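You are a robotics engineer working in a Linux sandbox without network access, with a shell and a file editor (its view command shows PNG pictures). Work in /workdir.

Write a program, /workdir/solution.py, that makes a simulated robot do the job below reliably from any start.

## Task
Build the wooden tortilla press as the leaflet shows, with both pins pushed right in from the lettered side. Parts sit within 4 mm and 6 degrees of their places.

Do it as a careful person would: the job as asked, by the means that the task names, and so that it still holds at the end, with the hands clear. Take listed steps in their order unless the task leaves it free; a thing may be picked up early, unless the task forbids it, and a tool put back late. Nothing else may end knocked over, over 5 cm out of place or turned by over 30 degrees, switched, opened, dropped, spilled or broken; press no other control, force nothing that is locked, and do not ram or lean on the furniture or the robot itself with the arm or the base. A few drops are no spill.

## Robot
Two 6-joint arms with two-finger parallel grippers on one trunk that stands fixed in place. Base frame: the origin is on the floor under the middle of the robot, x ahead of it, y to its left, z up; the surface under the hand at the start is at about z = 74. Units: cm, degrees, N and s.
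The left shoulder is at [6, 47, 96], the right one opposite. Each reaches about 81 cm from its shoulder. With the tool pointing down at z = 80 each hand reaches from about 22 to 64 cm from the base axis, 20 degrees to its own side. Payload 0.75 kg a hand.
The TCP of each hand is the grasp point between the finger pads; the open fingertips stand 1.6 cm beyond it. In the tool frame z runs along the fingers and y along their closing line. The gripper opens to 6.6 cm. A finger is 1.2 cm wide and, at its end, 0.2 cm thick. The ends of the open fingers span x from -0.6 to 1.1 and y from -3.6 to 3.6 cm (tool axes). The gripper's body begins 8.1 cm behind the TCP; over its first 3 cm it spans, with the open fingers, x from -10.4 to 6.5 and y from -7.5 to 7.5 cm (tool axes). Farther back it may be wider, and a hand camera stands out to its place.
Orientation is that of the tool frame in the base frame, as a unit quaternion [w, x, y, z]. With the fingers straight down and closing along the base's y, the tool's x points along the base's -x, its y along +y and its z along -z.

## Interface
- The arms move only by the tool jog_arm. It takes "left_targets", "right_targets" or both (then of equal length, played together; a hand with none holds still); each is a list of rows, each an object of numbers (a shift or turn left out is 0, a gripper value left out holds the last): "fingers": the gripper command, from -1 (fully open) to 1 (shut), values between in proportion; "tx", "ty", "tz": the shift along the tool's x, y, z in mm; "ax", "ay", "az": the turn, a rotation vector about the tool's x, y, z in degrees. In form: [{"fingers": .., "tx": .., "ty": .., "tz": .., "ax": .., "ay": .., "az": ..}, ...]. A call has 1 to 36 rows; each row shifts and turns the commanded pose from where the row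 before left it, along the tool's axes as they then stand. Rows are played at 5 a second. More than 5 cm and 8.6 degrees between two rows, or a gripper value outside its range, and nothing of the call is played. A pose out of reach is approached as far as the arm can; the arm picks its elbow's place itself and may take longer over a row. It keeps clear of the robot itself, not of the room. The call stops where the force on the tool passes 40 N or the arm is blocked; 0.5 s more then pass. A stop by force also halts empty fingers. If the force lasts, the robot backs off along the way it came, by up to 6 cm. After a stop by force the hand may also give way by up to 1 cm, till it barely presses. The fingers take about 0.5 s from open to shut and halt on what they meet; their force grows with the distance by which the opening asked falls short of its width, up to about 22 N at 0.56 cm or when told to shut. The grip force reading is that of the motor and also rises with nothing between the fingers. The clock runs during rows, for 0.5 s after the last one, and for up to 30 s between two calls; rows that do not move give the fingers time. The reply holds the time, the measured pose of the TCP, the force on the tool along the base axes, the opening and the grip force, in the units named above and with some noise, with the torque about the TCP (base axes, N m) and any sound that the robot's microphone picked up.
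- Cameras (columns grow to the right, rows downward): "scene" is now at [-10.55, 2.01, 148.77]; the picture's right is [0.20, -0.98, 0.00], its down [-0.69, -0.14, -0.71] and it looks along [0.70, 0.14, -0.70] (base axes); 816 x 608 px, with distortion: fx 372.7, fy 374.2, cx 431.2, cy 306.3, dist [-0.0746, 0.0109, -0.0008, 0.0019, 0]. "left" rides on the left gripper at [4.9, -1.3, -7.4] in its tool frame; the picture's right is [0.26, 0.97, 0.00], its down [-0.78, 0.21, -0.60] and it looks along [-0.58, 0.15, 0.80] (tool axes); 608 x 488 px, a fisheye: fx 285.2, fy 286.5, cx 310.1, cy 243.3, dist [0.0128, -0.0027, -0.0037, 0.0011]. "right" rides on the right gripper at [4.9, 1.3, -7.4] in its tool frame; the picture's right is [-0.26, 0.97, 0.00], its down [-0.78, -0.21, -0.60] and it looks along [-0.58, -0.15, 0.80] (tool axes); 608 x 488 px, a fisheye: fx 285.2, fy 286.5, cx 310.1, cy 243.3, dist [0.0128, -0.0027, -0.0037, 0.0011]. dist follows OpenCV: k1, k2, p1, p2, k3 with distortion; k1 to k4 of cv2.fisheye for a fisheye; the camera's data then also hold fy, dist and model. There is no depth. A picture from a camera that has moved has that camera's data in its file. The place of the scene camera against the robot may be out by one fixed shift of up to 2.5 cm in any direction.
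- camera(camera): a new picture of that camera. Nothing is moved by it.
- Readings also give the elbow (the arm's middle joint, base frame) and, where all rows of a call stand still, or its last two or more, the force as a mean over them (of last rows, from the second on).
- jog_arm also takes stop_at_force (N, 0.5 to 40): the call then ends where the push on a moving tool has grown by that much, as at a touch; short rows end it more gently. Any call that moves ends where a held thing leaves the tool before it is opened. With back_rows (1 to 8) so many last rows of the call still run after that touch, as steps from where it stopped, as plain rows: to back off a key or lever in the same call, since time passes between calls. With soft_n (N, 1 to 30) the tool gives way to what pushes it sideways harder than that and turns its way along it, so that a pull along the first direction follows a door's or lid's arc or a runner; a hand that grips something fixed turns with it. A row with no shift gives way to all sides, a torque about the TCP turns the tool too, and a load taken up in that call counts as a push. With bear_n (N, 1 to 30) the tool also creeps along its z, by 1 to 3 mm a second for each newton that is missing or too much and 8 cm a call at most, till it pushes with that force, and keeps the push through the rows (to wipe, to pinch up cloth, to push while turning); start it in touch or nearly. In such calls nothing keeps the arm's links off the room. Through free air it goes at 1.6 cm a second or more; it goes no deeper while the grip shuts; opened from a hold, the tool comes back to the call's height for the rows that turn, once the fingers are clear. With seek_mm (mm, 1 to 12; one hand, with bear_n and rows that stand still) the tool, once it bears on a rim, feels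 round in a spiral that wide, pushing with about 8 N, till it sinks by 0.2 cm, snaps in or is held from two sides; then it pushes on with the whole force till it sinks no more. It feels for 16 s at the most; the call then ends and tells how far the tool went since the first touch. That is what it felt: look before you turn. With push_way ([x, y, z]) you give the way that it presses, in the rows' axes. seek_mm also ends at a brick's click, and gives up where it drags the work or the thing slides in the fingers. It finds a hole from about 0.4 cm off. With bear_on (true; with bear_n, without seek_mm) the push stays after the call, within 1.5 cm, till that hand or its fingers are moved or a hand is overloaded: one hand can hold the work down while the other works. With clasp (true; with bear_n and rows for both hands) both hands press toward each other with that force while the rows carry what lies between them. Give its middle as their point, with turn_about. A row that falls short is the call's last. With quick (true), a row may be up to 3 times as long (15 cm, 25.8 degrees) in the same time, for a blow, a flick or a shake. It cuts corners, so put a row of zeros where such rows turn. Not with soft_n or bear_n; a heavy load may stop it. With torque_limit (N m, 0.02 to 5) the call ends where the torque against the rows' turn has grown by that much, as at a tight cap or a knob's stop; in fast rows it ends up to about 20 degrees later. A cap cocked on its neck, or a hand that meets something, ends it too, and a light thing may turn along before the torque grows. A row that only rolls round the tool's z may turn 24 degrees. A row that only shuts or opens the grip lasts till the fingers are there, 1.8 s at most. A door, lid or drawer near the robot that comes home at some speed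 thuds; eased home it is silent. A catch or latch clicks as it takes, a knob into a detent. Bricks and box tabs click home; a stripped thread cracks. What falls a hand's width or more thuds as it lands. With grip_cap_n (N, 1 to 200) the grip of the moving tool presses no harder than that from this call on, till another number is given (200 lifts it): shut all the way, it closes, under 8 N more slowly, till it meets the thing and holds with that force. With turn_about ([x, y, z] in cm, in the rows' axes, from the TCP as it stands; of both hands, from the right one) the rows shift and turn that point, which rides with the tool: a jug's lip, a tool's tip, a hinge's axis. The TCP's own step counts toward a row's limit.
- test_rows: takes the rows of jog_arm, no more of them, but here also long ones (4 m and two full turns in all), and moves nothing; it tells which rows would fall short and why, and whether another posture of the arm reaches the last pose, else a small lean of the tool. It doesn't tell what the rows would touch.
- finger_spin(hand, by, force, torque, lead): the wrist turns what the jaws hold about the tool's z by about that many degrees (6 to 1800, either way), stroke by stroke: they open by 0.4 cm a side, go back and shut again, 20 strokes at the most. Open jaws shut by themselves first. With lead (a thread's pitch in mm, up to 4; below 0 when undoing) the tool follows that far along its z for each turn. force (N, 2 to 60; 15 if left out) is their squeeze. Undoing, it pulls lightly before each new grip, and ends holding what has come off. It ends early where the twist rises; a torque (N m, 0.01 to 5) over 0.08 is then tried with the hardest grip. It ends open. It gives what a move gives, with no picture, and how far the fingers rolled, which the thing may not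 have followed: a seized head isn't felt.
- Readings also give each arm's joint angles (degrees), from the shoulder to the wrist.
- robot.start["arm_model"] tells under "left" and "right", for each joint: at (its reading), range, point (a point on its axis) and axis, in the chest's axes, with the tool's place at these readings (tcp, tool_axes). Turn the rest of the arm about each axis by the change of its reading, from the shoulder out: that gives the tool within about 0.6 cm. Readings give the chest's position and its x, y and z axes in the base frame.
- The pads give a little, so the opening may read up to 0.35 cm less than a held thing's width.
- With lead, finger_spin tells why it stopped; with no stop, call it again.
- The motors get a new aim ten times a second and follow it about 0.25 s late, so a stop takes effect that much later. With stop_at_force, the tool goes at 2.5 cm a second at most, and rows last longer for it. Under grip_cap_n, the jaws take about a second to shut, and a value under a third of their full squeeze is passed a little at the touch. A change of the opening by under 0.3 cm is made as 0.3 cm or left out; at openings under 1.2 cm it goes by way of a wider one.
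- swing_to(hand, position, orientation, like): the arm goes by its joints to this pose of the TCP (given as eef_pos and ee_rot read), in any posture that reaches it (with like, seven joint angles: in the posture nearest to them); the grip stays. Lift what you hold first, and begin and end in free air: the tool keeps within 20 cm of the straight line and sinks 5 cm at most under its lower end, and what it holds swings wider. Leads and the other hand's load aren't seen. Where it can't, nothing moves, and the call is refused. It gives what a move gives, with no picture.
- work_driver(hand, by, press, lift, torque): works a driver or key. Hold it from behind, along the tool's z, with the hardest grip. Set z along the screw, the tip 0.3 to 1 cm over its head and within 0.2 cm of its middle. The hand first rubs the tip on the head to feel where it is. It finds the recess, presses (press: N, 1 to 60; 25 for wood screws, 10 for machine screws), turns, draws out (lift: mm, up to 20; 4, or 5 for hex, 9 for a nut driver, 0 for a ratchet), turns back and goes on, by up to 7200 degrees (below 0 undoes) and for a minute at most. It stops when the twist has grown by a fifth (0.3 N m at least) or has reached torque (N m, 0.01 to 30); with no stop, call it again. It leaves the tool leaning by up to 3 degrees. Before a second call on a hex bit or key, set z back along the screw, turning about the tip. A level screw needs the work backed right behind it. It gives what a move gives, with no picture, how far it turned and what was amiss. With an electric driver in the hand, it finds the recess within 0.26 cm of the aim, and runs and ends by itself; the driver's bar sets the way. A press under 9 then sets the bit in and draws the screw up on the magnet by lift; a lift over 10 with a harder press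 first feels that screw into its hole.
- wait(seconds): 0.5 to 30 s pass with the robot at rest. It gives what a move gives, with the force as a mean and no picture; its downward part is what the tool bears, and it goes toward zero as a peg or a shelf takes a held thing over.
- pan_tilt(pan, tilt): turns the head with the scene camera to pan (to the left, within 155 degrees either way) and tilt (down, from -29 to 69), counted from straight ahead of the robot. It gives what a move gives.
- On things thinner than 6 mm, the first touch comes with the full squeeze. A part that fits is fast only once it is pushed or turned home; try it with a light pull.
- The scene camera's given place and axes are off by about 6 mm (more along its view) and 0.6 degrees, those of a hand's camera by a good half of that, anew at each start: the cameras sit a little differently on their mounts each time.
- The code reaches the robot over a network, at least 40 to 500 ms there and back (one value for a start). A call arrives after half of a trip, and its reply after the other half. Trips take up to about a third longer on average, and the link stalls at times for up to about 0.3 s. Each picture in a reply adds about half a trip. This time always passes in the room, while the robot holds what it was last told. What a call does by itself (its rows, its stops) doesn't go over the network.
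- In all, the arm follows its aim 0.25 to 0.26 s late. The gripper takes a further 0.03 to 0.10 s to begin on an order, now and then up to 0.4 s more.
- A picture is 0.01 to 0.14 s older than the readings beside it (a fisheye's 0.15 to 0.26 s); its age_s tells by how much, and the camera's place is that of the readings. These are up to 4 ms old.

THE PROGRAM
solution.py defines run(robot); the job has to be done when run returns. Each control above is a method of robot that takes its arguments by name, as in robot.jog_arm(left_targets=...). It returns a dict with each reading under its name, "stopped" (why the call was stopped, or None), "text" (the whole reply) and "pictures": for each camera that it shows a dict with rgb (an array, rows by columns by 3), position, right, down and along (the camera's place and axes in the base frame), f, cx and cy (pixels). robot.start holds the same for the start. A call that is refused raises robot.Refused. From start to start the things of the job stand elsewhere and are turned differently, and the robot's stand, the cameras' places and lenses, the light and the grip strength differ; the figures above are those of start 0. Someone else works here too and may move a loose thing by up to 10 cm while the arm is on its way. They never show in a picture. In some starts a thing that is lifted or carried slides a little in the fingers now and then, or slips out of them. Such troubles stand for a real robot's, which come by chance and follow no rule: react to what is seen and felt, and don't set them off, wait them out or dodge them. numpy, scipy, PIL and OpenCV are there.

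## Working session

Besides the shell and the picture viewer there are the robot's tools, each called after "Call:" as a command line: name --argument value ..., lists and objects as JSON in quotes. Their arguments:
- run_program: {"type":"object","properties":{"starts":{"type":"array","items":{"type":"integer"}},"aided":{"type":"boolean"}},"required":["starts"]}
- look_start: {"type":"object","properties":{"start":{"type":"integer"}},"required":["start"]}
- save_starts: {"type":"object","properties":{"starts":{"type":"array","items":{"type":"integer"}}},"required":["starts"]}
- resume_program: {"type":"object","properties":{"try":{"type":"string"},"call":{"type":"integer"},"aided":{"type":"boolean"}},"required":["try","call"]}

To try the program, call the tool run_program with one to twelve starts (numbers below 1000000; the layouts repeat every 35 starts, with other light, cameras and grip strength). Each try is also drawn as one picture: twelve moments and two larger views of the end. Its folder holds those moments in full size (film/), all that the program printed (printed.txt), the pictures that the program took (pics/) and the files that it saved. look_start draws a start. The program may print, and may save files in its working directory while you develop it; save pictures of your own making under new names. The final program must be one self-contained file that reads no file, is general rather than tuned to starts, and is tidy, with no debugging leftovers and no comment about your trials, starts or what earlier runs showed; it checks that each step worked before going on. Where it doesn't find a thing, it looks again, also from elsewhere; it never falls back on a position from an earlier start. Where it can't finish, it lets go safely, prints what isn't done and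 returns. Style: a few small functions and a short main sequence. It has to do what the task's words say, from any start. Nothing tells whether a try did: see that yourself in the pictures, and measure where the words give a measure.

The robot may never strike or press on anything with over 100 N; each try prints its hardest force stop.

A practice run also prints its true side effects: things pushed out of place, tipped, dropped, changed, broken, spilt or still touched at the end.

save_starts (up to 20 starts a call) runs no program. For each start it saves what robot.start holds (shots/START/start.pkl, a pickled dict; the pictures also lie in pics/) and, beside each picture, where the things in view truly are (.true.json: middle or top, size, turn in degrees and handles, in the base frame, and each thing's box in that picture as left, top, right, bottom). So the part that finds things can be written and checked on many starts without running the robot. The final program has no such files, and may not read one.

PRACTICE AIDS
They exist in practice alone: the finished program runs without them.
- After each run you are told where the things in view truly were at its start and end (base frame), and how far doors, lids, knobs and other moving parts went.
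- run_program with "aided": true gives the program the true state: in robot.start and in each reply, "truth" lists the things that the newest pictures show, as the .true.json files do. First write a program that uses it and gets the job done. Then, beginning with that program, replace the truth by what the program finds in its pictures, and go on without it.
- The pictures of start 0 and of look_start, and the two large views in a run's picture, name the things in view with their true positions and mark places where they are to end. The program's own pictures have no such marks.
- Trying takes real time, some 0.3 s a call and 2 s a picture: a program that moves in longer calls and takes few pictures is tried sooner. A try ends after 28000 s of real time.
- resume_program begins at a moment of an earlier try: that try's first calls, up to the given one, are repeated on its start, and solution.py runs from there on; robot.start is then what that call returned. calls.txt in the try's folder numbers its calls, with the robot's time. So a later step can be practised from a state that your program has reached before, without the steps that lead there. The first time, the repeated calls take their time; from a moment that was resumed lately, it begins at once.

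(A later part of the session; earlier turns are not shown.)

```bash
cd /workdir && cat src/a_geom.py src/b_vision.py src/c_world.py
```

```text
"""Builds the wooden tortilla press: posts, plate, pin, lever, pin.

The parts are found by their colours and outlines, and a Kalman filter keeps their places
together with the errors of the arms and cameras. Units are cm and degrees; a pose is a
4 x 4 matrix, and most functions also take stacks of poses.
"""
import itertools

import cv2
import numpy as np
from numpy.linalg import inv, norm
from scipy.ndimage import grey_erosion, morphological_gradient, uniform_filter
from scipy.spatial.distance import cdist
from scipy.spatial.transform import Rotation

TABLE = 74.0
OPEN = 6.6


class Trouble(Exception):
    """A step did not go as planned."""


# ---------------------------------------------------------------- poses

def unit(v):
    return v / (norm(v, axis=-1, keepdims=True) + 1e-12)


def pose(at=(0, 0, 0), turn=(0, 0, 0)):
    at, turn = np.broadcast_arrays(np.array(at, float), np.array(turn, float))
    T = np.zeros(at.shape[:-1] + (4, 4))
    turned = Rotation.from_rotvec(turn.reshape(-1, 3).copy(), degrees=True)
    T[..., :3, :3] = turned.as_matrix().reshape(at.shape + (3,))
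    T[..., :3, 3], T[..., 3, 3] = at, 1
    return T


def pose6(v):
    return pose(v[..., :3], v[..., 3:])


def six(T):
    """Shift and rotation vector of a pose."""
    turn = Rotation.from_matrix(T[..., :3, :3].reshape(-1, 3, 3)).as_rotvec(degrees=True)
    return np.concatenate([T[..., :3, 3], turn.reshape(T.shape[:-2] + (3,))], -1)


def about(axis, degrees):
    return pose(turn=np.multiply.outer(degrees, np.eye(3)["xyz".index(axis)]))


def on_table(x, y, yaw):
    return pose(np.stack(np.broadcast_arrays(x, y, TABLE), -1)) @ about("z", yaw)


def bearing(way):
    return np.degrees(np.arctan2(way[..., 1], way[..., 0]))


def heading(T):
    return bearing(T[..., 0])


def raised(T, height):
    return pose((0, 0, height)) @ T


def flat(T):
    return on_table(T[0, 3], T[1, 3], heading(T))


def put(T, points):
    return np.asarray(points, float) @ np.swapaxes(T[..., :3, :3], -1, -2) + T[..., None, :3, 3]


def between(A, B):
    """Poses along the straight way from A to B."""
    step = six(inv(A) @ B)
    count = int(max(norm(step[:3]), norm(step[3:]) / 5)) + 1
    return A @ pose6(np.outer(np.arange(1, count + 1) / count, step))


def grid(*axes):
    return np.stack(np.meshgrid(*axes, indexing="ij"), -1).reshape(-1, len(axes))


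# ---------------------------------------------------------------- shapes

def loft(x0, x1, near, far=None):
    """A convex piece between two (y, z) sections."""
    return np.array([[(x0, *p) for p in near], [(x1, *p) for p in (near if far is None else far)]], float)


def box(x0, x1, y0, y1, z0, z1):
    return loft(x0, x1, [(y0, z0), (y1, z0), (y1, z1), (y0, z1)])


def disc(radius, z, corners=20):
    angle = np.arange(corners) * 2 * np.pi / corners
    return np.c_[radius * np.cos(angle), z + radius * np.sin(angle)]


def lathe(z, *profile):
    """Round pieces along x at height z, from (x, radius) pairs."""
    return [loft(x0, x1, disc(r0, z), disc(r1, z)) for (x0, r0), (x1, r1) in zip(profile, profile[1:])]


def bore(x, z, half_width):
    """The two rims of a pin hole."""
    return [(np.array([(x + a, s * half_width, b) for a, b in disc(0.69, z, 16)]), np.array([0.0, s, 0]))
            for s in (-1, 1)]


class Shape:
    """A solid of convex pieces, with points spread along its edges."""
    SHARP, ROUND, RIM = range(3)

    def __init__(self, tone, pieces, rims=(), bevel=0.0, step=0.35, smooth=False):
        self.tone, self.bevel, self.smooth = tone, bevel, smooth
        self.pieces = [p.reshape(-1, 3) for p in pieces]
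        self.corners = np.vstack(self.pieces)
        self.middle, self.top = (self.corners.min(0) + self.corners.max(0)) / 2, self.corners[:, 2].max()
        self.planes = np.tile([0, 0, 0, -1.0], (len(pieces), max(p.shape[1] for p in pieces) + 2, 1))
        edges = [(a, b, out, out, self.RIM) for rim, out in rims for a, b in zip(rim, np.roll(rim, -1, 0))]
        for planes, (A, B) in zip(self.planes, pieces):
            n, A2, B2 = len(A), np.roll(A, -1, 0), np.roll(B, -1, 0)
            caps = [np.cross(C[1] - C[0], C[2] - C[0]) for C in (A, B)]
            out, on = unit(np.vstack([np.cross(A2 - A, B - A), *caps])), np.vstack([A, A[0], B[0]])
            out *= np.sign(((on - (A + B).mean(0) / 2) * out).sum(1))[:, None]
            planes[:n + 2] = np.c_[out, -(out * on).sum(1)]
            for i in range(n):
                edges += [(A[i], A2[i], out[i], out[n], self.SHARP), (B[i], B2[i], out[i], out[n + 1], self.SHARP),
                          (A[i], B[i], out[(i - 1) % n], out[i], self.ROUND if n > 8 else self.SHARP)]
        self.spread_points(edges, step)

    def spread_points(self, edges, step):
        """Samples the edges and drops the seams between pieces."""
        counts = [max(1, round(norm(e[1] - e[0]) / step)) for e in edges]
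        a, b, face1, face2, kind = (np.repeat(v, counts, 0) for v in map(np.array, zip(*edges)))
        points = a + (b - a) * np.concatenate([(np.arange(c) + 0.5) / c for c in counts])[:, None]
        along = unit(b - a)
        fill = np.mean([self.inside(points + 0.02 * (np.cos(t) * face1 + np.sin(t) * np.cross(along, face1)))
                        for t in (np.arange(24) + 0.5) * np.pi / 12], 0)
        keep = (kind == self.RIM) | np.where(kind == self.ROUND, fill < 0.55, (abs(fill - 0.5) > 0.1) & (fill < 0.9))
        self.points, self.along, self.face1, self.face2, self.kind, self.hollow = (
            v[keep] for v in (points, along, face1, face2, kind, fill > 0.55))

    def inside(self, points):
        return ((self.planes[..., :3] @ points.T + self.planes[..., 3:]).max(1) < 0).any(0)

    def hides(self, eye, points, shrink=0.02):
        """Which points lie behind the solid, seen from the eye."""
        rate = self.planes[..., :3] @ (points - eye).T
        rate = np.where(abs(rate) < 1e-9, 1e-9, rate)
        t = -(self.planes[..., :3] @ eye + self.planes[..., 3] + shrink)[..., None] / rate
        return (np.where(rate < 0, t, 0).max(1).clip(0) < np.where(rate > 0, t, 1).min(1).clip(None, 1)).any(0)

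    def seen(self, eye):
        """The edge points that the eye sees: places, directions, outward ways, and which are on the contour."""
        ray = unit(eye - self.points)
        lit1, lit2 = (self.face1 * ray).sum(1), (self.face2 * ray).sum(1)
        sharp, contour = self.kind == self.SHARP, (lit1 * lit2 < 0) & ~self.hollow
        ok = np.where(self.kind == self.ROUND, contour, np.maximum(lit1, lit2) > 0.12) | self.hollow & sharp
        ok[ok] = ~self.hides(eye, self.points[ok])
        corner = (self.face1 + self.face2) / (1 + (self.face1 * self.face2).sum(1))[:, None]
        out = unit(np.cross(self.along, ray))
        out *= np.where((corner * out).sum(1) < 0, -1, 1)[:, None]
        if self.smooth:
            ok[ok] = ~self.hides(eye, eye + 3 * (self.points + 0.04 * out - eye)[ok], 0)
        rounding = (np.where(contour[:, None], out, unit(corner)) - corner) * (sharp & ~self.hollow)[:, None]
        return (self.points + self.bevel * rounding)[ok], self.along[ok], out[ok], contour[ok]


def base_shape():
    pieces = [box(-12, 12, -8.5, 8.5, 0, 1.2), box(-8.2, 8.2, -8.5, 8.5, 1.2, 2.8)]
    for x0, x1 in (-12, -8.2), (8.2, 12):
        pieces.append(loft(x0, x1, [(-1.45, 1.2), (1.45, 1.2), (1.95, 2.8), (-1.95, 2.8)]))
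        pieces += [loft(x0, x1, [(s * 4.85, 1.2), (s * 8.5, 1.2), (s * 8.5, 2.8), (s * 4.35, 2.8)]) for s in (-1, 1)]
    return Shape("dark", pieces, bevel=0.1)


def post_shape(height):
    foot = loft(-1.6, 1.6, [(-1.6, 0), (1.6, 0), (1.1, 1.6), (-1.1, 1.6)])
    return Shape("light", [foot, box(-1.6, 1.6, -1.1, 1.1, 1.6, height)], bore(0, height - 2, 1.1), 0.04, 0.25)


def finger_shape(opening, sections):
    """Both fingers in the tool frame, from sections (z, x from, x to, thickness)."""
    pieces = []
    for s in -1, 1:
        rings = [[(x, s * (opening / 2 + y), z) for x, y in ((x0, 0), (x1, 0), (x1, thick), (x0, thick))]
                 for z, x0, x1, thick in sections]
        pieces += [np.array(pair) for pair in zip(rings, rings[1:])]
    return Shape("black", pieces, step=0.25)


FINGER = [(1.58, -0.11, 0.89, 0.09), (-2, -0.73, 1.83, 0.92), (-4, -1.2, 2.6, 3.6), (-8, -2, 2.6, 3.6)]
GRIPPER = Shape("black", [box(-4, 6.5, -7.5, 7.5, -12, -7), box(-4, 4, -4, 4, -24, -12)], step=9)
SHAPES = {
    "base": base_shape(),
    "short post": post_shape(7.3),
    "tall post": post_shape(10.1),
    "plate": Shape("dark", [box(-8, 8, -8, 8, 0, 2.2), box(-11.4, 6, -1.95, 1.95, 2.2, 5.2)],
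                   bore(-9.8, 3.7, 1.95), 0.12),
    "lever": Shape("light", [box(-5.55, 12.95, -1.95, 1.95, 0, 2.6)]
                   + lathe(1.3, (-12.95, 1), (-12.6, 1.25), (-7.2, 1.05), (-5.55, 1.2)), bore(11.35, 1.3, 1.95), 0.03),
    "pin": Shape("dark", lathe(0, (-2, 0.85), (-1.75, 1.09), (0, 1.09)) + lathe(0, (0, 0.6), (8.6, 0.6), (9.3, 0.28)),
                 step=0.25, smooth=True),
    "pin rest": Shape("light", [box(-5.5, 5.5, -3, 3, 0, 1.6)]),
    "leaflet": Shape("grey", [np.array([[(x, y, z) for x, z in ((0, 0), (0.3, 0), (13.7, 26.5), (13.4, 26.5))]
                                         for y in (-21, 21)], float)], step=1),
}
RESTS = {kind: [np.eye(4)] for kind in SHAPES} | {
    "pin": [pose((0, 0, 2.2)), pose((0, 0, 1.1), (0, 3.4, 0))],
    "lever": [np.eye(4), pose((0, 1.3, 1.95), (90, 0, 0))],
    **{kind: [np.eye(4), pose((0, 0, 1.6), (0, 90, 0)), pose((0, 0, 1.6), (90 + tilt, 0, 0))]
       for kind, tilt in (("short post", 3.9), ("tall post", 2.8))}}
HOLES = {"short post": (0, 0, 5.3), "tall post": (0, 0, 8.1), "plate": (-9.8, 0, 3.7), "lever": (11.35, 0, 1.3)}
PLAY = {"short post": (0.12, 0.08, 0.03, 1, 0.5, 1.2), "tall post": (0.12, 0.08, 0.03, 1, 0.5, 1.2),
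        "plate": (0.12, 0.1, 0.01, 0.05, 0.05, 1), "lever": (0.15, 0.15, 0.01, 0.05, 0.05, 1.2),
        "pin": (0.1, 0.2, 0.05, 0.6, 0.6, 0.6)}
MASS = {"plate": 0.46, "lever": 0.14, "tall post": 0.045, "short post": 0.035, "pin": 0.015}


# ---------------------------------------------------------------- pictures

def sample(image, pixels):
    count = pixels.size // 2
    rows = np.resize(pixels.astype(np.float32), (count // 512 + 1, 512, 2))
    values = cv2.remap(image, rows, None, cv2.INTER_LINEAR, borderMode=cv2.BORDER_REPLICATE)
    return values.reshape(-1, *image.shape[2:])[:count].reshape(pixels.shape[:-1] + image.shape[2:])


def step_up(x):
    return 0.5 + 0.5 * np.tanh(x)


class Picture:
    """A picture with its lens, and maps of the tones that the things have against the table's colour."""

    def __init__(self, data, table_colour=None):
        self.data, self.size = data, np.array(data["rgb"].shape[1::-1])
        self.pose = pose(data["position"])
        self.pose[:3, :3] = Rotation.from_matrix(np.c_[data["right"], data["down"], data["along"]]).as_matrix()
        rgb = cv2.GaussianBlur(data["rgb"].astype(np.float32), (0, 0), 0.6)
        self.colours = rgb @ np.float32([[1 / 3, 2, 0], [1 / 3, -2, 2], [1 / 3, 0, -2]])
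        logs = np.log(cv2.GaussianBlur(rgb, (0, 0), 0.6) + 4) @ np.float32([[1, 0, 0], [-1, 1, 1], [0, -1, 0]])
        self.table_colour = self.find_table_colour(logs) if table_colour is None else table_colour
        red, yellow, bright = np.moveaxis(logs - self.table_colour, -1, 0)
        wood, dark = step_up((red + yellow - 0.24) / 0.08), step_up((red - yellow - 0.06) / 0.06)
        grey = (1 - wood) * step_up((red + yellow + 0.3) / 0.04) * step_up((bright + 0.9) / 0.1)
        paper, black = step_up((-red - yellow - 0.08) / 0.03), step_up((-bright - 1.1) / 0.2)
        self.cream = bright - 3 * red
        self.tones = {"dark": wood * np.maximum(dark, black), "light": wood * (1 - dark),
                      "grey": grey * (0.7 + 0.3 * paper), "black": (1 - wood) * black}

    def find_table_colour(self, logs):
        points = put(inv(self.pose), grid(np.arange(36, 64), np.arange(-35, 45), [TABLE]))
        values = sample(logs, self.pixels(points[self.shows(points)]))
        return np.median(values[values[:, 2] > np.percentile(values[:, 2], 65)], 0)

    def pixels(self, points):
        """Where points (camera frame) lie in the picture."""
        k, (x, y, z) = self.data["dist"], np.moveaxis(points, -1, 0)
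        if self.data["model"] == "fisheye":
            r = np.hypot(x, y) + 1e-9
            angle = np.arctan2(r, z)
            scale = angle * np.polyval([*k[3::-1], 1], angle ** 2) / r
            u, v = x * scale, y * scale
        else:
            x, y = x / z, y / z
            r2 = x * x + y * y
            scale = np.polyval([k[4], k[1], k[0], 1], r2) + 2 * (k[2] * y + k[3] * x)
            u, v = x * scale + k[3] * r2, y * scale + k[2] * r2
        return np.stack([u * self.data["f"] + self.data["cx"], v * self.data["fy"] + self.data["cy"]], -1)

    def shows(self, points, others=()):
        """Which points are in the picture and not behind the other (shape, pose) pairs."""
        pixels = self.pixels(points)
        ok = ((pixels > 4) & (pixels < self.size - 5)).all(-1) & (points[..., 2] > 0.5 * norm(points, axis=-1))
        for shape, T in others:
            ok[ok] = ~shape.hides(inv(T)[:3, 3], put(inv(T), points[ok]), -0.1)
        return ok

    def outline(self, shape, T, others):
        """The visible edge points of a shape at T: pixels, normals, and pixels moved per cm and degree."""
        points, along, _, contour = shape.seen(inv(T)[:3, 3])
        ok = self.shows(put(T, points), others)
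        if shape.tone == "black":
            ok &= contour & (points[:, 2] > FINGER[1][0] + 0.05)
        points, along = points[ok], along[ok]
        pixels = self.pixels(put(T, points))
        rates = np.stack([self.pixels(put(T, points + 1e-3 * e)) - pixels for e in np.eye(3)], -1) / 1e-3
        normals = unit(np.einsum("nij,nj->ni", rates, along))[:, ::-1] * (1, -1)
        shift = np.einsum("ni,nij->nj", normals, rates)
        return pixels, normals, np.c_[shift, np.radians(np.cross(points, shift))]

    def edges_near(self, pixels, normals, reach):
        """Offsets and strengths of the colour steps along each normal."""
        steps = np.arange(-reach - 1, reach + 1.01, 0.5)
        line, side = pixels[:, None] + steps[:, None] * normals[:, None], normals[:, None, ::-1] * (1.2, -1.2)
        colours = sum(sample(self.colours, line + s * side) for s in (-1, 0, 1)) / 3
        slope = norm(colours[:, 2:] - colours[:, :-2], axis=2)
        a, b, c = slope[:, :-2], slope[:, 1:-1], slope[:, 2:]
        strength = np.clip(b / (0.15 * colours[:, 2:-2, 0] + 4) - 0.15, 0, 1) ** 1.5
        return steps[2:-2] + 0.25 * np.clip((a - c) / (a - 2 * b + c - 1e-6), -1, 1), strength * (b > a) * (b >= c)

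    def blank(self, shape, T):
        """Takes a thing that is known off the map of its tone."""
        for piece in shape.pieces:
            corners = cv2.convexHull(np.int32(self.pixels(put(T, piece)).round()))
            cv2.fillConvexPoly(self.tones[shape.tone], corners, 0)

    def contrast(self, shape, poses, others=(), band=4.0):
        """For poses near the first one: how well the shape's tone ends at its contour (1 at best)."""
        eye = inv(poses[0])[:3, 3]
        points, _, out, contour = shape.seen(eye)
        out = out * band / self.data["f"] * norm(points - eye, axis=1)[:, None]
        ok = contour & self.shows(put(poses[0], points), others)
        ok[ok] = ~shape.hides(eye, (eye + 3 * (points + out - eye))[ok])
        ok = np.flatnonzero(ok)[::ok.sum() // 70 + 1]
        if len(ok) < 6:
            return np.zeros(len(poses))
        inner, outer = (sample(self.tones[shape.tone], self.pixels(put(poses, (points + s * out)[ok])))
                        for s in (-1, 1))
        return (inner - outer).mean(1)


def snap(picture, shape, T, prior, others, error, spreads):
    """Draws a shape's edges onto the picture's. Gives the score, the error of T and its covariance."""
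    weight = inv(prior)
    for spread in spreads:
        pixels, normals, rates = picture.outline(shape, T @ pose6(error), others)
        if len(pixels) < 15:
            return 0.0, error, prior
        offsets, strengths = picture.edges_near(pixels, normals, int(2.5 * spread + 1))
        step = np.zeros(6)
        for _ in range(5):
            misses = offsets - (rates @ step)[:, None]
            shares = strengths * np.exp(-0.5 * (misses / spread) ** 2)
            shares /= shares.sum(1, keepdims=True) + 0.05
            information = rates.T @ (rates * shares.sum(1)[:, None]) / (2 * spread ** 2) + weight
            pull = rates.T @ (shares * misses).sum(1) / (2 * spread ** 2) - weight @ (error + step)
            step += np.linalg.solve(information, pull)
        error = six(pose6(error) @ pose6(step))
    return shares.sum(1).mean() - 0.002 * error @ weight @ error, error, inv(information)


def fit(picture, shape, T, prior, others=(), wide=True):
    """The best match of a shape that is expected at T (camera frame) with this covariance."""
    rates = picture.outline(shape, T, others)[2]
    doubt = np.sqrt(np.einsum("ni,ij,nj->", rates, prior, rates) / max(len(rates), 1))
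    seeds = np.zeros((1, 6))
    if wide and doubt > 3.5:
        random, root = np.random.default_rng(0), np.linalg.cholesky(prior).T
        for scale, band, keep in (1.2, 6, 40), (0.3, 4, 20), (0.1, 3, 4):
            draws = seeds[random.integers(len(seeds), size=1500)] + scale * random.normal(size=(1500, 6)) @ root
            scores = picture.contrast(shape, T @ pose6(np.vstack([np.zeros(6), draws])), others, band)[1:]
            seeds = draws[np.argsort(0.003 * ((draws @ inv(root)) ** 2).sum(1) - scores)[:keep]]
        spans, axes = np.linalg.eigh(prior[:3, :3])
        line = np.outer(np.linspace(-2, 2, 10), np.r_[axes[:, 2], 0, 0, 0]) * np.sqrt(spans[2])
        seeds = np.vstack([np.zeros(6), seeds, line[:10 * (spans[2] > 5 * spans[1])]])
    tries = [snap(picture, shape, T, prior, others, seed, spreads) for i, seed in enumerate(seeds)
             for spreads in ((2.5, 1.5, 1), (6, 4, 2.5, 1.5, 1))[:2 if i < 2 else 1]]
    return snap(picture, shape, T, prior, others, max(tries, key=lambda t: t[0])[1], (1, 0.8))


# ---------------------------------------------------------------- what is where

class Belief:
    """A Kalman filter over small errors, six numbers to a block."""

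    def __init__(self):
        self.x, self.P = np.zeros(0), np.zeros((0, 0))

    def block(self, sigma):
        self.x, self.P = np.pad(self.x, (0, 6)), np.pad(self.P, (0, 6))
        block = slice(len(self.x) - 6, len(self.x))
        self.loosen(block, sigma)
        return block

    def loosen(self, block, sigma):
        self.P[block, block] += np.diag(np.square(sigma))

    def fade(self, block, sigma, keep=0.0):
        """Forgets all but a share of what is known about a block."""
        self.x[block] *= keep
        self.P[block] *= keep
        self.P[:, block] *= keep
        self.loosen(block, np.multiply(sigma, np.sqrt(1 - keep ** 2)))

    def expect(self, pose_of):
        """A pose that depends on the state, its Jacobian and its covariance."""
        T = pose_of(self.x)
        J = six(inv(T) @ pose_of(self.x + 1e-3 * np.eye(len(self.x)))).T / 1e-3
        return T, J, J @ self.P @ J.T + np.diag(np.square([0.02] * 3 + [0.1] * 3))

    def learn(self, J, prior, error, covariance):
        gain = self.P @ J.T @ inv(prior)
        self.x += gain @ error
        self.P += gain @ (covariance - prior) @ gain.T


def lying(shift, turn):
    """The doubt about a thing that rests on a level surface."""
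    return np.array([shift, shift, 0.003, 0.02, 0.02, turn])


ANYHOW = np.array([1, 1, 1, 7, 7, 7])


class Thing:
    """A thing that is on the table, on another thing or in a hand."""

    def __init__(self, belief, kind):
        self.belief, self.kind, self.shape = belief, kind, SHAPES[kind]
        self.block = belief.block(np.zeros(6))
        self.carrier = self.anchor = self.pivot = None
        self.lost, self.dropped, self.faint, self.misses = True, False, False, 0.0

    def settle(self, T, sigma, carrier=None, pivot=None):
        """Takes the thing to be at T; its doubt is about the pivot, in the carrier's axes."""
        self.carrier, self.anchor = carrier, T if carrier is None else inv(carrier.pose()) @ T
        self.pivot = pose(self.anchor[:3, 3] if pivot is None else pivot)
        self.belief.fade(self.block, sigma)
        self.lost, self.misses = False, 0.0

    def drop(self, T):
        """Takes the thing to have fallen from T, so that it may lie anyhow."""
        self.settle(T, lying(1, 5))
        self.lost = self.dropped = True

    def loosen(self, sigma):
        self.belief.loosen(self.block, sigma)

    def jog(self):
        """Allows for a touch, which may shift a part within the play of its seat."""
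        self.belief.fade(self.block, PLAY[self.kind], 0.8)

    def pose(self, x=None):
        x = self.belief.x if x is None else x
        T = self.pivot @ pose6(x[..., self.block]) @ inv(self.pivot) @ self.anchor
        return T if self.carrier is None else self.carrier.pose(x) @ T

    def fallen(self):
        return "post" in self.kind and self.pose()[2, 2] < 0.7

    def slides(self):
        """Whether it is a big part that lies flat on the table."""
        return self.kind in DRAGS and self.pose()[2, 2] > 0.997 and self.pose()[2, 3] < TABLE + 0.7

    def pieces(self):
        """The room that the thing takes up, as convex pieces."""
        steps = [box(0.5 * z - 0.5, 20, -21, 21, 0, z).reshape(-1, 3) for z in np.arange(1.5, 28, 1.5)]
        T = self.pose()
        return [put(T, piece) for piece in (steps if self.kind == "leaflet" else self.shape.pieces)]


class View:
    """A picture in which things can be measured; eye_of gives the camera's pose for a state."""

    def __init__(self, world, picture, eye_of, screens=()):
        self.world, self.picture, self.eye_of, self.screens = world, picture, eye_of, list(screens)
        dbg.view(self)  #D

    def eye(self):
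        return self.eye_of(self.world.belief.x)

    def others(self, *without):
        to_eye = inv(self.eye())
        return self.screens + [(t.shape, to_eye @ t.pose()) for t in self.world.known() if t not in without]

    def edges_seen(self, thing):
        """For each edge point of a thing that faces the camera, whether it shows."""
        T = inv(self.eye()) @ thing.pose()
        return self.picture.shows(put(T, thing.shape.seen(inv(T)[:3, 3])[0]), self.others(thing))

    def measure(self, thing, *doubts, enough=0.7, wide=True, moved=None):
        """Fits a thing, with each doubt about it or about the moved thing till it fits well; learns from a good fit."""
        belief, before, fits = self.world.belief, self.world.belief.P, []
        for doubt in doubts or [np.zeros(6)]:
            belief.P = before.copy()
            (moved or thing).loosen(doubt)
            T, J, prior = belief.expect(lambda x: inv(self.eye_of(x)) @ thing.pose(x))
            score, error, covariance = fit(self.picture, thing.shape, T, prior, self.others(thing), wide)
            dbg.fitted(self, thing, T, error, covariance, score, enough)  #D
            fits.append((score - 0.03 * len(fits), belief.P, J, prior, error, covariance))
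            if score > 0.8:
                break
        score, loosened, *result = max(fits, key=lambda f: f[0])
        belief.P = loosened if score > enough else before
        thing.misses = max(thing.misses + self.edges_seen(thing).sum() * (0.55 - score), 0)
        if score > enough:
            belief.learn(*result)
        return bool(score > enough)


class Relief:
    """A height map of convex pieces on the table, widened by a margin."""
    CELL, CORNER, CELLS = 0.25, np.array([0, -90]), (440, 720)
    PLATFORM = box(0, 19, -89, 89, 0, 83).reshape(-1, 3)

    def __init__(self, pieces, margin):
        self.map = np.full(self.CELLS, TABLE, np.float32)
        for piece in sorted([self.PLATFORM, *pieces], key=lambda p: p[:, 2].max()):
            hull = cv2.convexHull(np.int32((piece[:, :2] - self.CORNER) / self.CELL)[:, ::-1].copy())
            cv2.fillConvexPoly(self.map, hull, piece[:, 2].max() + margin / 2)
        size = 2 * round(margin / self.CELL) + 1
        self.map = cv2.dilate(self.map, cv2.getStructuringElement(cv2.MORPH_ELLIPSE, (size, size)))

    def height(self, points):
        cells = np.clip(np.int32((points[..., :2] - self.CORNER) / self.CELL), 0, np.subtract(self.CELLS, 1))
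        return self.map[cells[..., 0], cells[..., 1]]

    def gap(self, poses, points):
        """How far the lowest of the points stays above the map, for each pose."""
        batches = np.array_split(poses.reshape(-1, 4, 4), poses.size * len(points) // 1000000 + 1)
        gaps = [(placed[..., 2] - self.height(placed)).min(-1) for placed in (put(T, points) for T in batches)]
        return np.concatenate(gaps).reshape(poses.shape[:-2])
```

```bash
cd /workdir && cat src/d_arm.py src/e_survey.py
```

```text
# ---------------------------------------------------------------- arms

UPPER, FORE, HAND, BEND = 30.6, 30.0, 20.0, 11.23
LIMITS = np.array([[-170, -80, 12, -170, 5, -173], [170, 81, 160, 170, 124, 173]])
DOWN = about("y", 180)


def forward(side, q):
    """The tool's pose for waist, shoulder, elbow, roll, pitch and spin."""
    T = pose((6, 47 * side, 96))
    for length, axis, angle in zip((0, 0, UPPER, FORE, 0, HAND), "zyyzyz", np.moveaxis(q, -1, 0)):
        T = T @ pose((0, 0, length)) @ about(axis, angle)
    return T


def backward(side, T):
    """The joints for a tool pose; the elbow is straight where the pose is out of reach."""
    x, y, z = np.moveaxis(T[..., :3, 3] - HAND * T[..., :3, 2] - (6, 47 * side, 96), -1, 0)
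    elbow = np.arccos(np.clip((x * x + y * y + z * z - UPPER ** 2 - FORE ** 2) / (2 * UPPER * FORE), -1, 1))
    shoulder = np.arctan2(np.hypot(x, y), z) - np.arctan2(FORE * np.sin(elbow), UPPER + FORE * np.cos(elbow))
    waist, shoulder, elbow = np.degrees([np.arctan2(y, x), shoulder, elbow])
    R = about("y", -shoulder - elbow) @ about("z", -waist) @ T
    wrist = [np.arctan2(R[..., 1, 2], R[..., 0, 2]), np.arccos(R[..., 2, 2].clip(-1, 1)),
             np.arctan2(R[..., 2, 1], -R[..., 2, 0])]
    return np.stack([waist, shoulder, elbow, *np.degrees(wrist)], -1)


def radii(q):
    """How far out the elbow, the wrist and the tool are."""
    _, shoulder, elbow, roll, pitch, _ = np.radians(np.moveaxis(q, -1, 0))
    hand = np.sin(shoulder + elbow) * np.cos(pitch) + np.cos(shoulder + elbow) * np.sin(pitch) * np.cos(roll)
    return np.cumsum([UPPER * np.sin(shoulder), FORE * np.sin(shoulder + elbow), HAND * hand], 0)


def strain(q, mass=0.0):
    """A cost that grows toward the limits of the joints and of the shoulder's strength, and is infinite beyond."""
    elbow, wrist, tool = radii(q)
    moment = 0.9 * (elbow + wrist) + (0.4 + mass) * tool
    room = np.stack([q[..., 2] - 14, 150 - q[..., 2], 80 - q[..., 1], 110 - abs(q[..., 3]),
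                     q[..., 4] - 12, 118 - q[..., 4], 168 - abs(q[..., 5]), 1.3 * (122 - moment)], -1)
    return np.where(room.min(-1) > 0, (np.clip(1 - room / 22, 0, 1) ** 2).sum(-1), np.inf)


def hand_points(opening):
    """Points on the outside of the gripper, in the tool frame."""
    fingers = [(x, s * (opening / 2 + y), z) for s in (-1, 1) for z in np.linspace(1.6, -8, 9)
               for x in (0.17 * z - 0.4, 0.4, 1.3 - 0.25 * max(z, -5)) for y in (0, min(1.1 - 0.55 * z, 3.8))]
    body = grid(np.linspace(-10.4, 6.5, 9), np.linspace(-7.5, 7.5, 8), [-8.1])
    back = grid([-10.4, -2, 6.5], [-7.5, -2.5, 2.5, 7.5], [-11.1, -14])
    return np.vstack([fingers, body, back])


def clearance(some, others):
    """The least gap between two sets of points with radii."""
    return (cdist(some[0], others[0]) - some[1][:, None] - others[1]).min()


class Arm:
    """One arm with its camera. Poses are the true ones, as far as the filter knows them."""
    SLACK = np.array([0.06, 0.06, 0.06, 0.15, 0.15, 0.15])

    def __init__(self, world, name):
        self.world, self.robot, self.belief, self.name = world, world.robot, world.belief, name
        self.side = 1 if name == "left" else -1
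        self.offsets = self.belief.block([1, 0.8, 0.85, 2.4, 1.7, 2.2])
        self.skew = self.belief.block([0.15, 0.15, 0.2, 0.35, 0.35, 0.3])
        self.slack = self.belief.block(self.SLACK)
        self.drift, self.bias, self.load = np.zeros(6), np.zeros((2, 6)), None
        self.mass, self.origin, self.shut = 0.0, None, False
        self.read(self.robot.start)
        self.aim, self.unsure = self.q - self.lag(self.q), True
        self.find_mount(Picture(self.robot.start["pictures"][name]))

    def read(self, reply):
        self.posture = list(map(float, reply[self.name + "_joint angles"]))
        q = np.delete(self.posture, 2)
        q = q * [-self.side, 1, 1, -self.side, 1, -self.side] + [0, BEND, -BEND, 0, 0, 0]
        places = forward(self.side, q + np.vstack([np.zeros(6), 0.1 * np.eye(6)]))[:, :3, 3]
        J = (places[1:] - places[0]).T / 0.1
        self.q = q + J.T @ np.linalg.solve(J @ J.T + 0.2 * np.eye(3), reply[self.name + "_eef_pos"] - places[0])
        self.opening, self.time = reply[self.name + "_gripper_width"], reply["time"]

    def find_mount(self, picture):
        """Finds the camera's place on the gripper from the fingertips in a picture."""
        self.table_colour = picture.table_colour
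        T = inv(picture.pose) @ forward(self.side, self.q)
        prior = np.diag(np.square([0.3, 0.3, 0.4, 0.05, 0.05, 0.05]))
        score, error, _ = fit(picture, finger_shape(self.opening, FINGER[:2]), T, prior)
        dbg.log(self.name, "mount", score, error)  #D
        self.mount = inv(T @ pose(error[:3] * (score > 0.7)))

    def pose(self, x=None):
        x = self.belief.x if x is None else x
        return forward(self.side, self.q + x[..., self.offsets]) @ pose6(x[..., self.skew] + x[..., self.slack])

    def joints(self, T):
        """The readings at which the tool is at T."""
        x = self.belief.x
        return backward(self.side, T @ inv(pose6(x[self.skew] + x[self.slack]))) - x[self.offsets]

    def other(self):
        return self.world.arms[self.side > 0]

    def solids(self, T):
        """What the hand hides things with, at the tool pose T."""
        return [(finger_shape(min(self.opening + 0.55, OPEN), FINGER), T), (GRIPPER, T)]

    def look(self):
        picture = Picture(dbg.truth(self.robot.camera(camera=self.name))["pictures"][self.name], self.table_colour)
        other = self.other().solids(inv(self.pose() @ self.mount) @ self.other().pose())
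        return View(self.world, picture, lambda x: self.pose(x) @ self.mount, self.solids(inv(self.mount))[:1] + other)

    def lag(self, q):
        """Reading less command of each joint: friction and sag, for the way in which it last went."""
        upper, fore = np.sin(np.radians([q[1], q[1] + q[2]]))
        rising = [-0.12, -0.1 + 0.36 * upper + 0.22 * fore, 0.15, -0.15, -0.17, -0.1] + self.bias[1]
        falling = [0.13, 0.22 + 1.44 * upper + 0.96 * fore, 0.68, 0.12, 0.27, 0.1] + self.bias[0]
        elbow, _, tool = radii(q)
        sag = self.mass * np.array([0, 0.045 * tool, 0.05 * (tool - elbow), 0, 0, 0])
        return falling + (rising - falling) * (self.drift + 1) / 2 + sag

    def play(self, rows, free=True):
        slack = self.SLACK * (1 if free and self.mass < 0.3 else 2.5)
        rows = dbg.drop(self, rows)  #D
        for start in range(0, len(rows), 36):
            reply = self.robot.jog_arm(**{self.name + "_targets": rows[start:start + 36]})
            before = self.q
            self.read(reply)
            self.belief.fade(self.slack, slack, 0.93 * np.exp(-abs(self.q - before).max() / 25))
            dbg.moved(self, reply)  #D
            if reply["stopped"]:
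                self.aim, self.unsure = self.q, True
                raise Trouble(f"the {self.name} arm was stopped: {reply['stopped']}")
        dbg.dropped(self)  #D

    def follow(self, way, speed, free=True):
        """Goes through these joint readings, at most speed cm a row, and makes up for the joints' lag."""
        way = np.vstack([self.q, way.clip(*LIMITS)])
        tools = forward(self.side, way)
        steps = six(inv(tools[:-1]) @ tools[1:])
        lengths = np.maximum(norm(steps[:, :3], axis=1), abs(np.diff(way, axis=0)).max(1) / 2) + 1e-6
        marks = np.r_[0, np.cumsum(lengths)]
        ramp = np.arange(1, int(marks[-1] / speed + 0.7 * min(marks[-1], 4)) + 2)
        pace = np.cumsum(np.minimum(np.minimum(ramp, ramp[::-1]), 3))
        rows, last = [], self.q
        for q in np.array([np.interp(pace / pace[-1] * marks[-1], marks, joint) for joint in way.T]).T:
            self.drift = np.clip(self.drift + (q - last) / 0.08, -1, 1)
            last, before, self.aim = q, forward(self.side, self.aim), q - self.lag(q)
            step = six(inv(before) @ forward(self.side, self.aim))
            parts = int(max(norm(step[:3]) / 4.8, norm(step[3:]) / 8.3)) + 1
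            stops = before @ pose6(np.outer(np.arange(parts + 1) / parts, step))
            rows += [dict(zip(("tx", "ty", "tz", "ax", "ay", "az"), map(float, row * (10, 10, 10, 1, 1, 1))))
                     for row in six(inv(stops[:-1]) @ stops[1:])]
        self.play(rows + [{"tx": 0.0}], free)
        dbg.followed(self, last, free)  #D
        if abs(self.q - last).max() > 6:
            self.aim = (self.q - self.lag(self.q)).clip(*LIMITS)
            self.swing()
            raise Trouble(f"the {self.name} arm did not get there")
        if free:
            self.bias += np.array([self.drift == -1, self.drift == 1]) * 0.4 * np.clip(self.q - last, -1, 1)

    def trace(self, *poses):
        """Joint readings along straight ways through these poses; out of reach, the hand only falls short."""
        q = np.unwrap(self.joints(np.vstack([poses[:1], *map(between, poses, poses[1:])])), period=360, axis=0)
        return (q + np.outer((LIMITS[0, 2] - q[:, 2]).clip(0), [0, -0.5, 1, 0, -0.5, 0])).clip(*LIMITS)

    def slide(self, *poses, speed=1.0, free=True):
        self.follow(self.trace(self.pose(), *poses)[1:], speed, free)

    def reach(self, T, within=0.12, point=(0, 0, 0), tries=5, free=True):
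        """A straight move, repeated till a point of the tool is this near its place."""
        for _ in range(tries):
            self.slide(T, free=free)
            miss = norm(put(T, [point]) - put(self.pose(), [point]))
            dbg.log("    reach", miss)  #D
            if miss < within:
                return

    def hull(self):
        """Points on the gripper and on what it holds."""
        points = hand_points(self.opening)
        if self.load is None:
            return points
        shape = self.load.shape
        return np.vstack([points, put(inv(self.pose()) @ self.load.pose(), [*shape.points[::6], *shape.corners])])

    def route(self, T):
        """Joint readings that lead up, over what is in the way and down to T, and their gap to the other arm."""
        here, hull, relief = self.pose(), self.hull(), self.world.relief(1.5, self.load)
        routes, other = [], self.other().outside(self.other().q)
        for drawn_in in np.outer([0, 1, 2], [0, -10, 18, 0, -8, 0]):
            for level in np.arange(min(here[2, 3], T[2, 3], 118), 120, 1.5):
                up, down = (self.trace(P, raised(P, max(level - P[2, 3], 0))) for P in (here, T))
                across = np.linspace(up[-1], down[-1], 40) + np.outer(np.sin(np.linspace(0, np.pi, 40)), drawn_in)
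                if relief.gap(forward(self.side, across.clip(*LIMITS) + self.belief.x[self.offsets]), hull).min() > 1:
                    break
            way = np.vstack([up[1:], across, down[::-1]])
            routes.append((way, clearance(self.outside(way[::3]), other)))
            if routes[-1][1] > 3:
                break
        return max(routes, key=lambda route: route[1])

    def travel(self, T):
        self.follow(self.route(T)[0], 3.5 if self.load is None else 2.5)

    def outside(self, q):
        """Points on the hand and inside the wrist and forearm for these readings, and the arm's radius at each."""
        q = np.reshape(q, (-1, 6)) + self.belief.x[self.offsets]
        tools, hand = forward(self.side, q), np.vstack([hand_points(OPEN), (0, 0, -15)])
        elbow = put(pose((6, 47 * self.side, 96)) @ about("z", q[:, 0]) @ about("y", q[:, 1]), [(0, 0, UPPER)])
        wrist = put(tools, [(0, 0, -HAND)])
        points = np.concatenate([put(tools, hand), wrist + np.linspace(0, 1, 7)[:, None] * (elbow - wrist)], 1)
        return points.reshape(-1, 3), np.tile(np.r_[np.zeros(len(hand) - 1), np.full(8, 4.0)], len(q))

    def grip(self, opening):
        self.shut = opening == 0
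        self.play([{"fingers": float(np.clip(1 - 2 * opening / OPEN, -1, 1))}, {"tx": 0.0}])

    def bear(self, load):
        """Takes on a load or none; the arm bends a little differently then."""
        mass = MASS[load.kind] if load else 0.0
        self.belief.loosen(self.slack, 8 * (mass - self.mass) * self.SLACK)
        self.load, self.mass = load, mass

    def holds(self):
        """Whether the load is still between the fingers."""
        if self.load:
            self.grip(0)
        return self.load is not None and self.opening > 1.5

    def swing(self):
        """Swings to the aim, near as it is, so that the commanded pose is known for certain."""
        aim = forward(self.side, self.aim)
        turn = np.roll(Rotation.from_matrix(aim[:3, :3]).as_quat(), 1)
        self.read(self.robot.swing_to(hand=self.name, position=aim[:3, 3].tolist(), orientation=turn.tolist(),
                                      like=self.posture))
        self.bias[:], self.unsure = 0, False

    def park(self):
        """Goes out of the way."""
        T = pose((30, 55 * self.side, 105)) @ DOWN
        if norm(self.pose()[:3, 3] - T[:3, 3]) > 4:
            self.travel(T)
        if self.unsure or abs(self.bias).max() > 0.8:
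            self.swing()


# ---------------------------------------------------------------- the table as a whole

def pieces_of(things):
    return [piece for thing in things for piece in thing.pieces()]


def find_table(picture):
    """The nearest and the farthest corner of the part of the table top that matters."""
    xs, ys = np.arange(20, 92), np.arange(-80, 85)
    points = put(inv(picture.pose), grid(xs, ys, [TABLE]))
    grey = (sample(picture.tones["grey"], picture.pixels(points)) > 0.45) & picture.shows(points)
    grey = cv2.morphologyEx(np.uint8(grey).reshape(len(xs), -1), cv2.MORPH_OPEN, np.ones((4, 4)))
    patches = cv2.connectedComponentsWithStats(grey)[2][1:]
    y, x, width, depth, _ = patches[patches[:, 4].argmax()]
    return np.array([[xs[x], ys[y]], [xs[x] + depth, ys[y] + width]])


class World:
    RANK = {"base": 3, "plate": 2, "lever": 2, "tall post": 1, "short post": 1}

    def __init__(self, robot):
        self.robot, self.belief, self.seats = robot, Belief(), make_seats()
        self.arms = [Arm(self, "left"), Arm(self, "right")]
        self.things = [Thing(self.belief, kind) for kind in (
            "base", "leaflet", "pin rest", "plate", "lever", *["tall post", "short post", "pin"] * 2)]
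        self.base, self.site, self.table, self.lettered, self.inspected = self.things[0], None, None, 0.0, False
        self.head = self.belief.block([1.5, 1.5, 1.5, 0.5, 0.5, 0.5])

    def look(self, pan):
        """A view from the scene camera."""
        self.robot.pan_tilt(pan=pan, tilt=42)
        picture = Picture(dbg.truth(self.robot.camera(camera="scene"))["pictures"]["scene"])
        self.belief.loosen(self.head, [0.1, 0.1, 0.1, 0.05, 0.05, 0.05])
        if self.table is None:
            self.table = find_table(picture)
        return View(self, picture, lambda x: pose(x[..., self.head][..., :3]) @ picture.pose
                    @ pose(turn=x[..., self.head][..., 3:]))

    def known(self):
        return [t for t in self.things if not t.lost and not getattr(t.carrier, "lost", False)]

    def loose(self, kind=None):
        """The parts of a kind that lie on the table; without a kind, all that may be cleared away."""
        return [t for t in self.known() if t.carrier is None and (t.kind == kind if kind else t.kind in self.RANK)]

    def seated(self):
        return [seat.part for seat in self.seats if seat.part]

    def obstacles(self, thing):
        """What must not be moved to make way for a thing."""
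        return [t for t in self.known() if t is not thing and t.carrier is None
                and self.RANK.get(t.kind, 9) >= self.RANK.get(thing.kind, 0)]

    def work_room(self, margin):
        """The room that the base takes up at its site, and that the posts need at its ends."""
        return [put(self.site, box(-x, x, -y, y, 0, 3).reshape(-1, 3)) for x, y in np.add([(12, 8.5), (17, 5)], margin)]

    def relief(self, margin, *without):
        return Relief(pieces_of(t for t in self.known() if t not in without), margin)

    def reliefs(self, *without):
        return [self.relief(margin, *without) for margin in (0.25, 1.5)]

    def fixed_reliefs(self, *without):
        """The reliefs of the things that are never cleared away."""
        return self.reliefs(*self.loose(), *self.seated(), *without)


def candidates(view, thing, rest):
    """The spots at which a thing, lying in this way on the table or on the base, best matches its tone."""
    picture, shape, world, to_eye = view.picture, thing.shape, view.world, inv(view.eye())
    step, middle, found = {"pin": 0.5, "leaflet": 2}.get(thing.kind, 1), put(rest, [shape.middle])[0], []
    cells = grid(*(np.arange(*ends, step) for ends in world.table.T + [(2, 0), (4, -4)]), [0.0])
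    cells[:, 2] = Relief(pieces_of(t for t in world.known() if t is world.base), 0).height(cells) + middle[2]
    middles = put(to_eye, cells)
    ok = sample(cv2.blur(picture.tones[shape.tone], (5, 5)), picture.pixels(middles)) > 0.3
    ok[ok] = picture.shows(middles[ok], view.others(thing))
    for tile in np.unique(cells[ok] // 15, axis=0):
        here = ok & (cells // 15 == tile).all(1)
        band = 0.9 * step * picture.data["f"] / norm(middles[here][0])
        for yaw in range(-36, 37 if thing.kind == "leaflet" else 324, 12):
            poses = pose(cells[here], (0, 0, yaw)) @ pose(-middle) @ rest
            scores = picture.contrast(shape, to_eye @ poses, band=band)
            found.append((scores.max(), poses[scores.argmax()]))
    return [T for _, T in sorted(found, key=lambda f: -f[0])[:10]]


def tumbles(world, thing, count=400):
    """Poses in which a dropped thing may have come to rest on or against others, near where it fell."""
    shape, T, big, random = thing.shape, thing.pose(), thing.kind in DRAGS, np.random.default_rng()
    fall, scatter = (*put(T, [shape.middle])[0, :2], heading(T)), (3.5, 3.5, 15 if big else 90)
    places, rests = on_table(*random.normal(fall, scatter, (count, 3)).T), RESTS[thing.kind][not big:]
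    rests = random.choice([pose(-put(rest, [shape.middle])[0]) @ rest for rest in rests], count)
    poses = places[:, None] @ pose(turn=grid(*[np.arange(-45, 46, 7.5)] * 2, [0])) @ rests[:, None]
    cloud = grid(*np.linspace(shape.corners.min(0) + 0.01, shape.corners.max(0) - 0.01, 11).T)
    gaps = world.relief(0).gap(poses, cloud[shape.inside(cloud)])
    return pose(np.outer(-gaps.max(1), (0, 0, 1))) @ poses[range(count), gaps.argmax(1)]


def match(view, thing, T, shape, doubt=lying(0.8, 8), spreads=(2.5, 1.5, 1)):
    """Draws a shape onto the picture from a thing's rough pose: how well edges and tone then fit, and its pose."""
    to_eye, others, axes = inv(view.eye()), view.others(thing), np.kron(np.eye(2), T[:3, :3])
    prior = axes.T @ np.diag(np.square(doubt)) @ axes
    edges, error, _ = snap(view.picture, shape, to_eye @ T, prior, others, np.zeros(6), spreads)
    T = T @ pose6(error)
    tone = view.picture.contrast(shape, (to_eye @ T)[None], others, 2)[0]
    return (edges + tone) / 2, T, edges, tone


def mistaken(view, thing, T):
    """Whether a post of the other length fits better, with its foot or its top at the same spot of the picture."""
    if "post" not in thing.kind:
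        return False
    rival = SHAPES["tall post" if thing.kind == "short post" else "short post"]
    top, rival_top = put(T, [(0, 0, thing.shape.top), (0, 0, rival.top)])
    ray = top - view.eye()[:3, 3]
    shift = top - rival_top + ray * (rival_top - top)[2] / ray[2]
    best = max(match(view, thing, U, rival)[0] for U in (T, pose(shift) @ T))
    dbg.log("      rival", thing.kind, best, "own", match(view, thing, T, thing.shape)[0])  #D
    return best > max(match(view, thing, T, thing.shape)[0] + 0.06, 0.6)


def find(view, thing, enough):
    """Searches the whole table for a thing. A spot where it has just been missed is left to another view to judge."""
    thing.dropped and dbg.dump(view, thing)  #D
    found = [(score - 0.05 * min(i, 1), T, lying(5, 10)) for i, rest in enumerate(RESTS[thing.kind])
             for score, T, _, _ in (match(view, thing, T, thing.shape) for T in candidates(view, thing, rest))]
    if thing.dropped and all(score < enough for score, _, _ in found):
        matches = [match(view, thing, T, thing.shape, ANYHOW * 0.7, (4, 2, 1)) for T in tumbles(view.world, thing)]
        found += [(0.85 * edges + 0.15 * tone + 0.03, T, ANYHOW) for _, T, edges, tone in matches]
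    dbg.found(view, thing, found)  #D
    missed, thing.misses = thing.misses > 15, 0.0
    for score, T, doubt in sorted(found, key=lambda f: -f[0]):
        if score > enough * (0.6 if thing.kind == "leaflet" else 1) and not mistaken(view, thing, T):
            if not missed or norm(put(T - thing.pose(), [thing.shape.middle])) > 2:
                turned = thing.kind == "base" and thing.anchor is not None and T[:3, 0] @ thing.pose()[:3, 0] < 0
                thing.settle(T @ about("z", 180 * turned), doubt)
                thing.lost = not view.measure(thing, enough=0.3, wide=False)
            return


def lettering(view):
    """How much more the base's -y side looks lettered than its +y side: the label is paler than the wood."""
    T, evidence = inv(view.eye()) @ view.world.base.pose(), 0
    for side in -1, 1:
        spots = grid(np.arange(-11, 11.1, 0.5), [8.52 * side], [0.8, 1.2, 1.6, 2.0])
        points = put(T, spots)
        shown = view.picture.shows(points, view.others(view.world.base))
        cream = sample(view.picture.cream, view.picture.pixels(points))
        label, ends = cream[shown & (abs(spots[:, 0]) < 6)], cream[shown & (abs(spots[:, 0]) > 7)]
        if len(label) > 30 and len(ends) > 20 and unit(-points.mean(0)) @ T[:3, 1] * side > 0.25:
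            paler = np.percentile(label, 60) - np.percentile(ends, 60)
            dbg.log("  label", side, paler, unit(-points.mean(0)) @ T[:3, 1] * side)  #D
            evidence -= side * np.clip(paler - 0.36, -0.3, 0.3)
    return evidence
```

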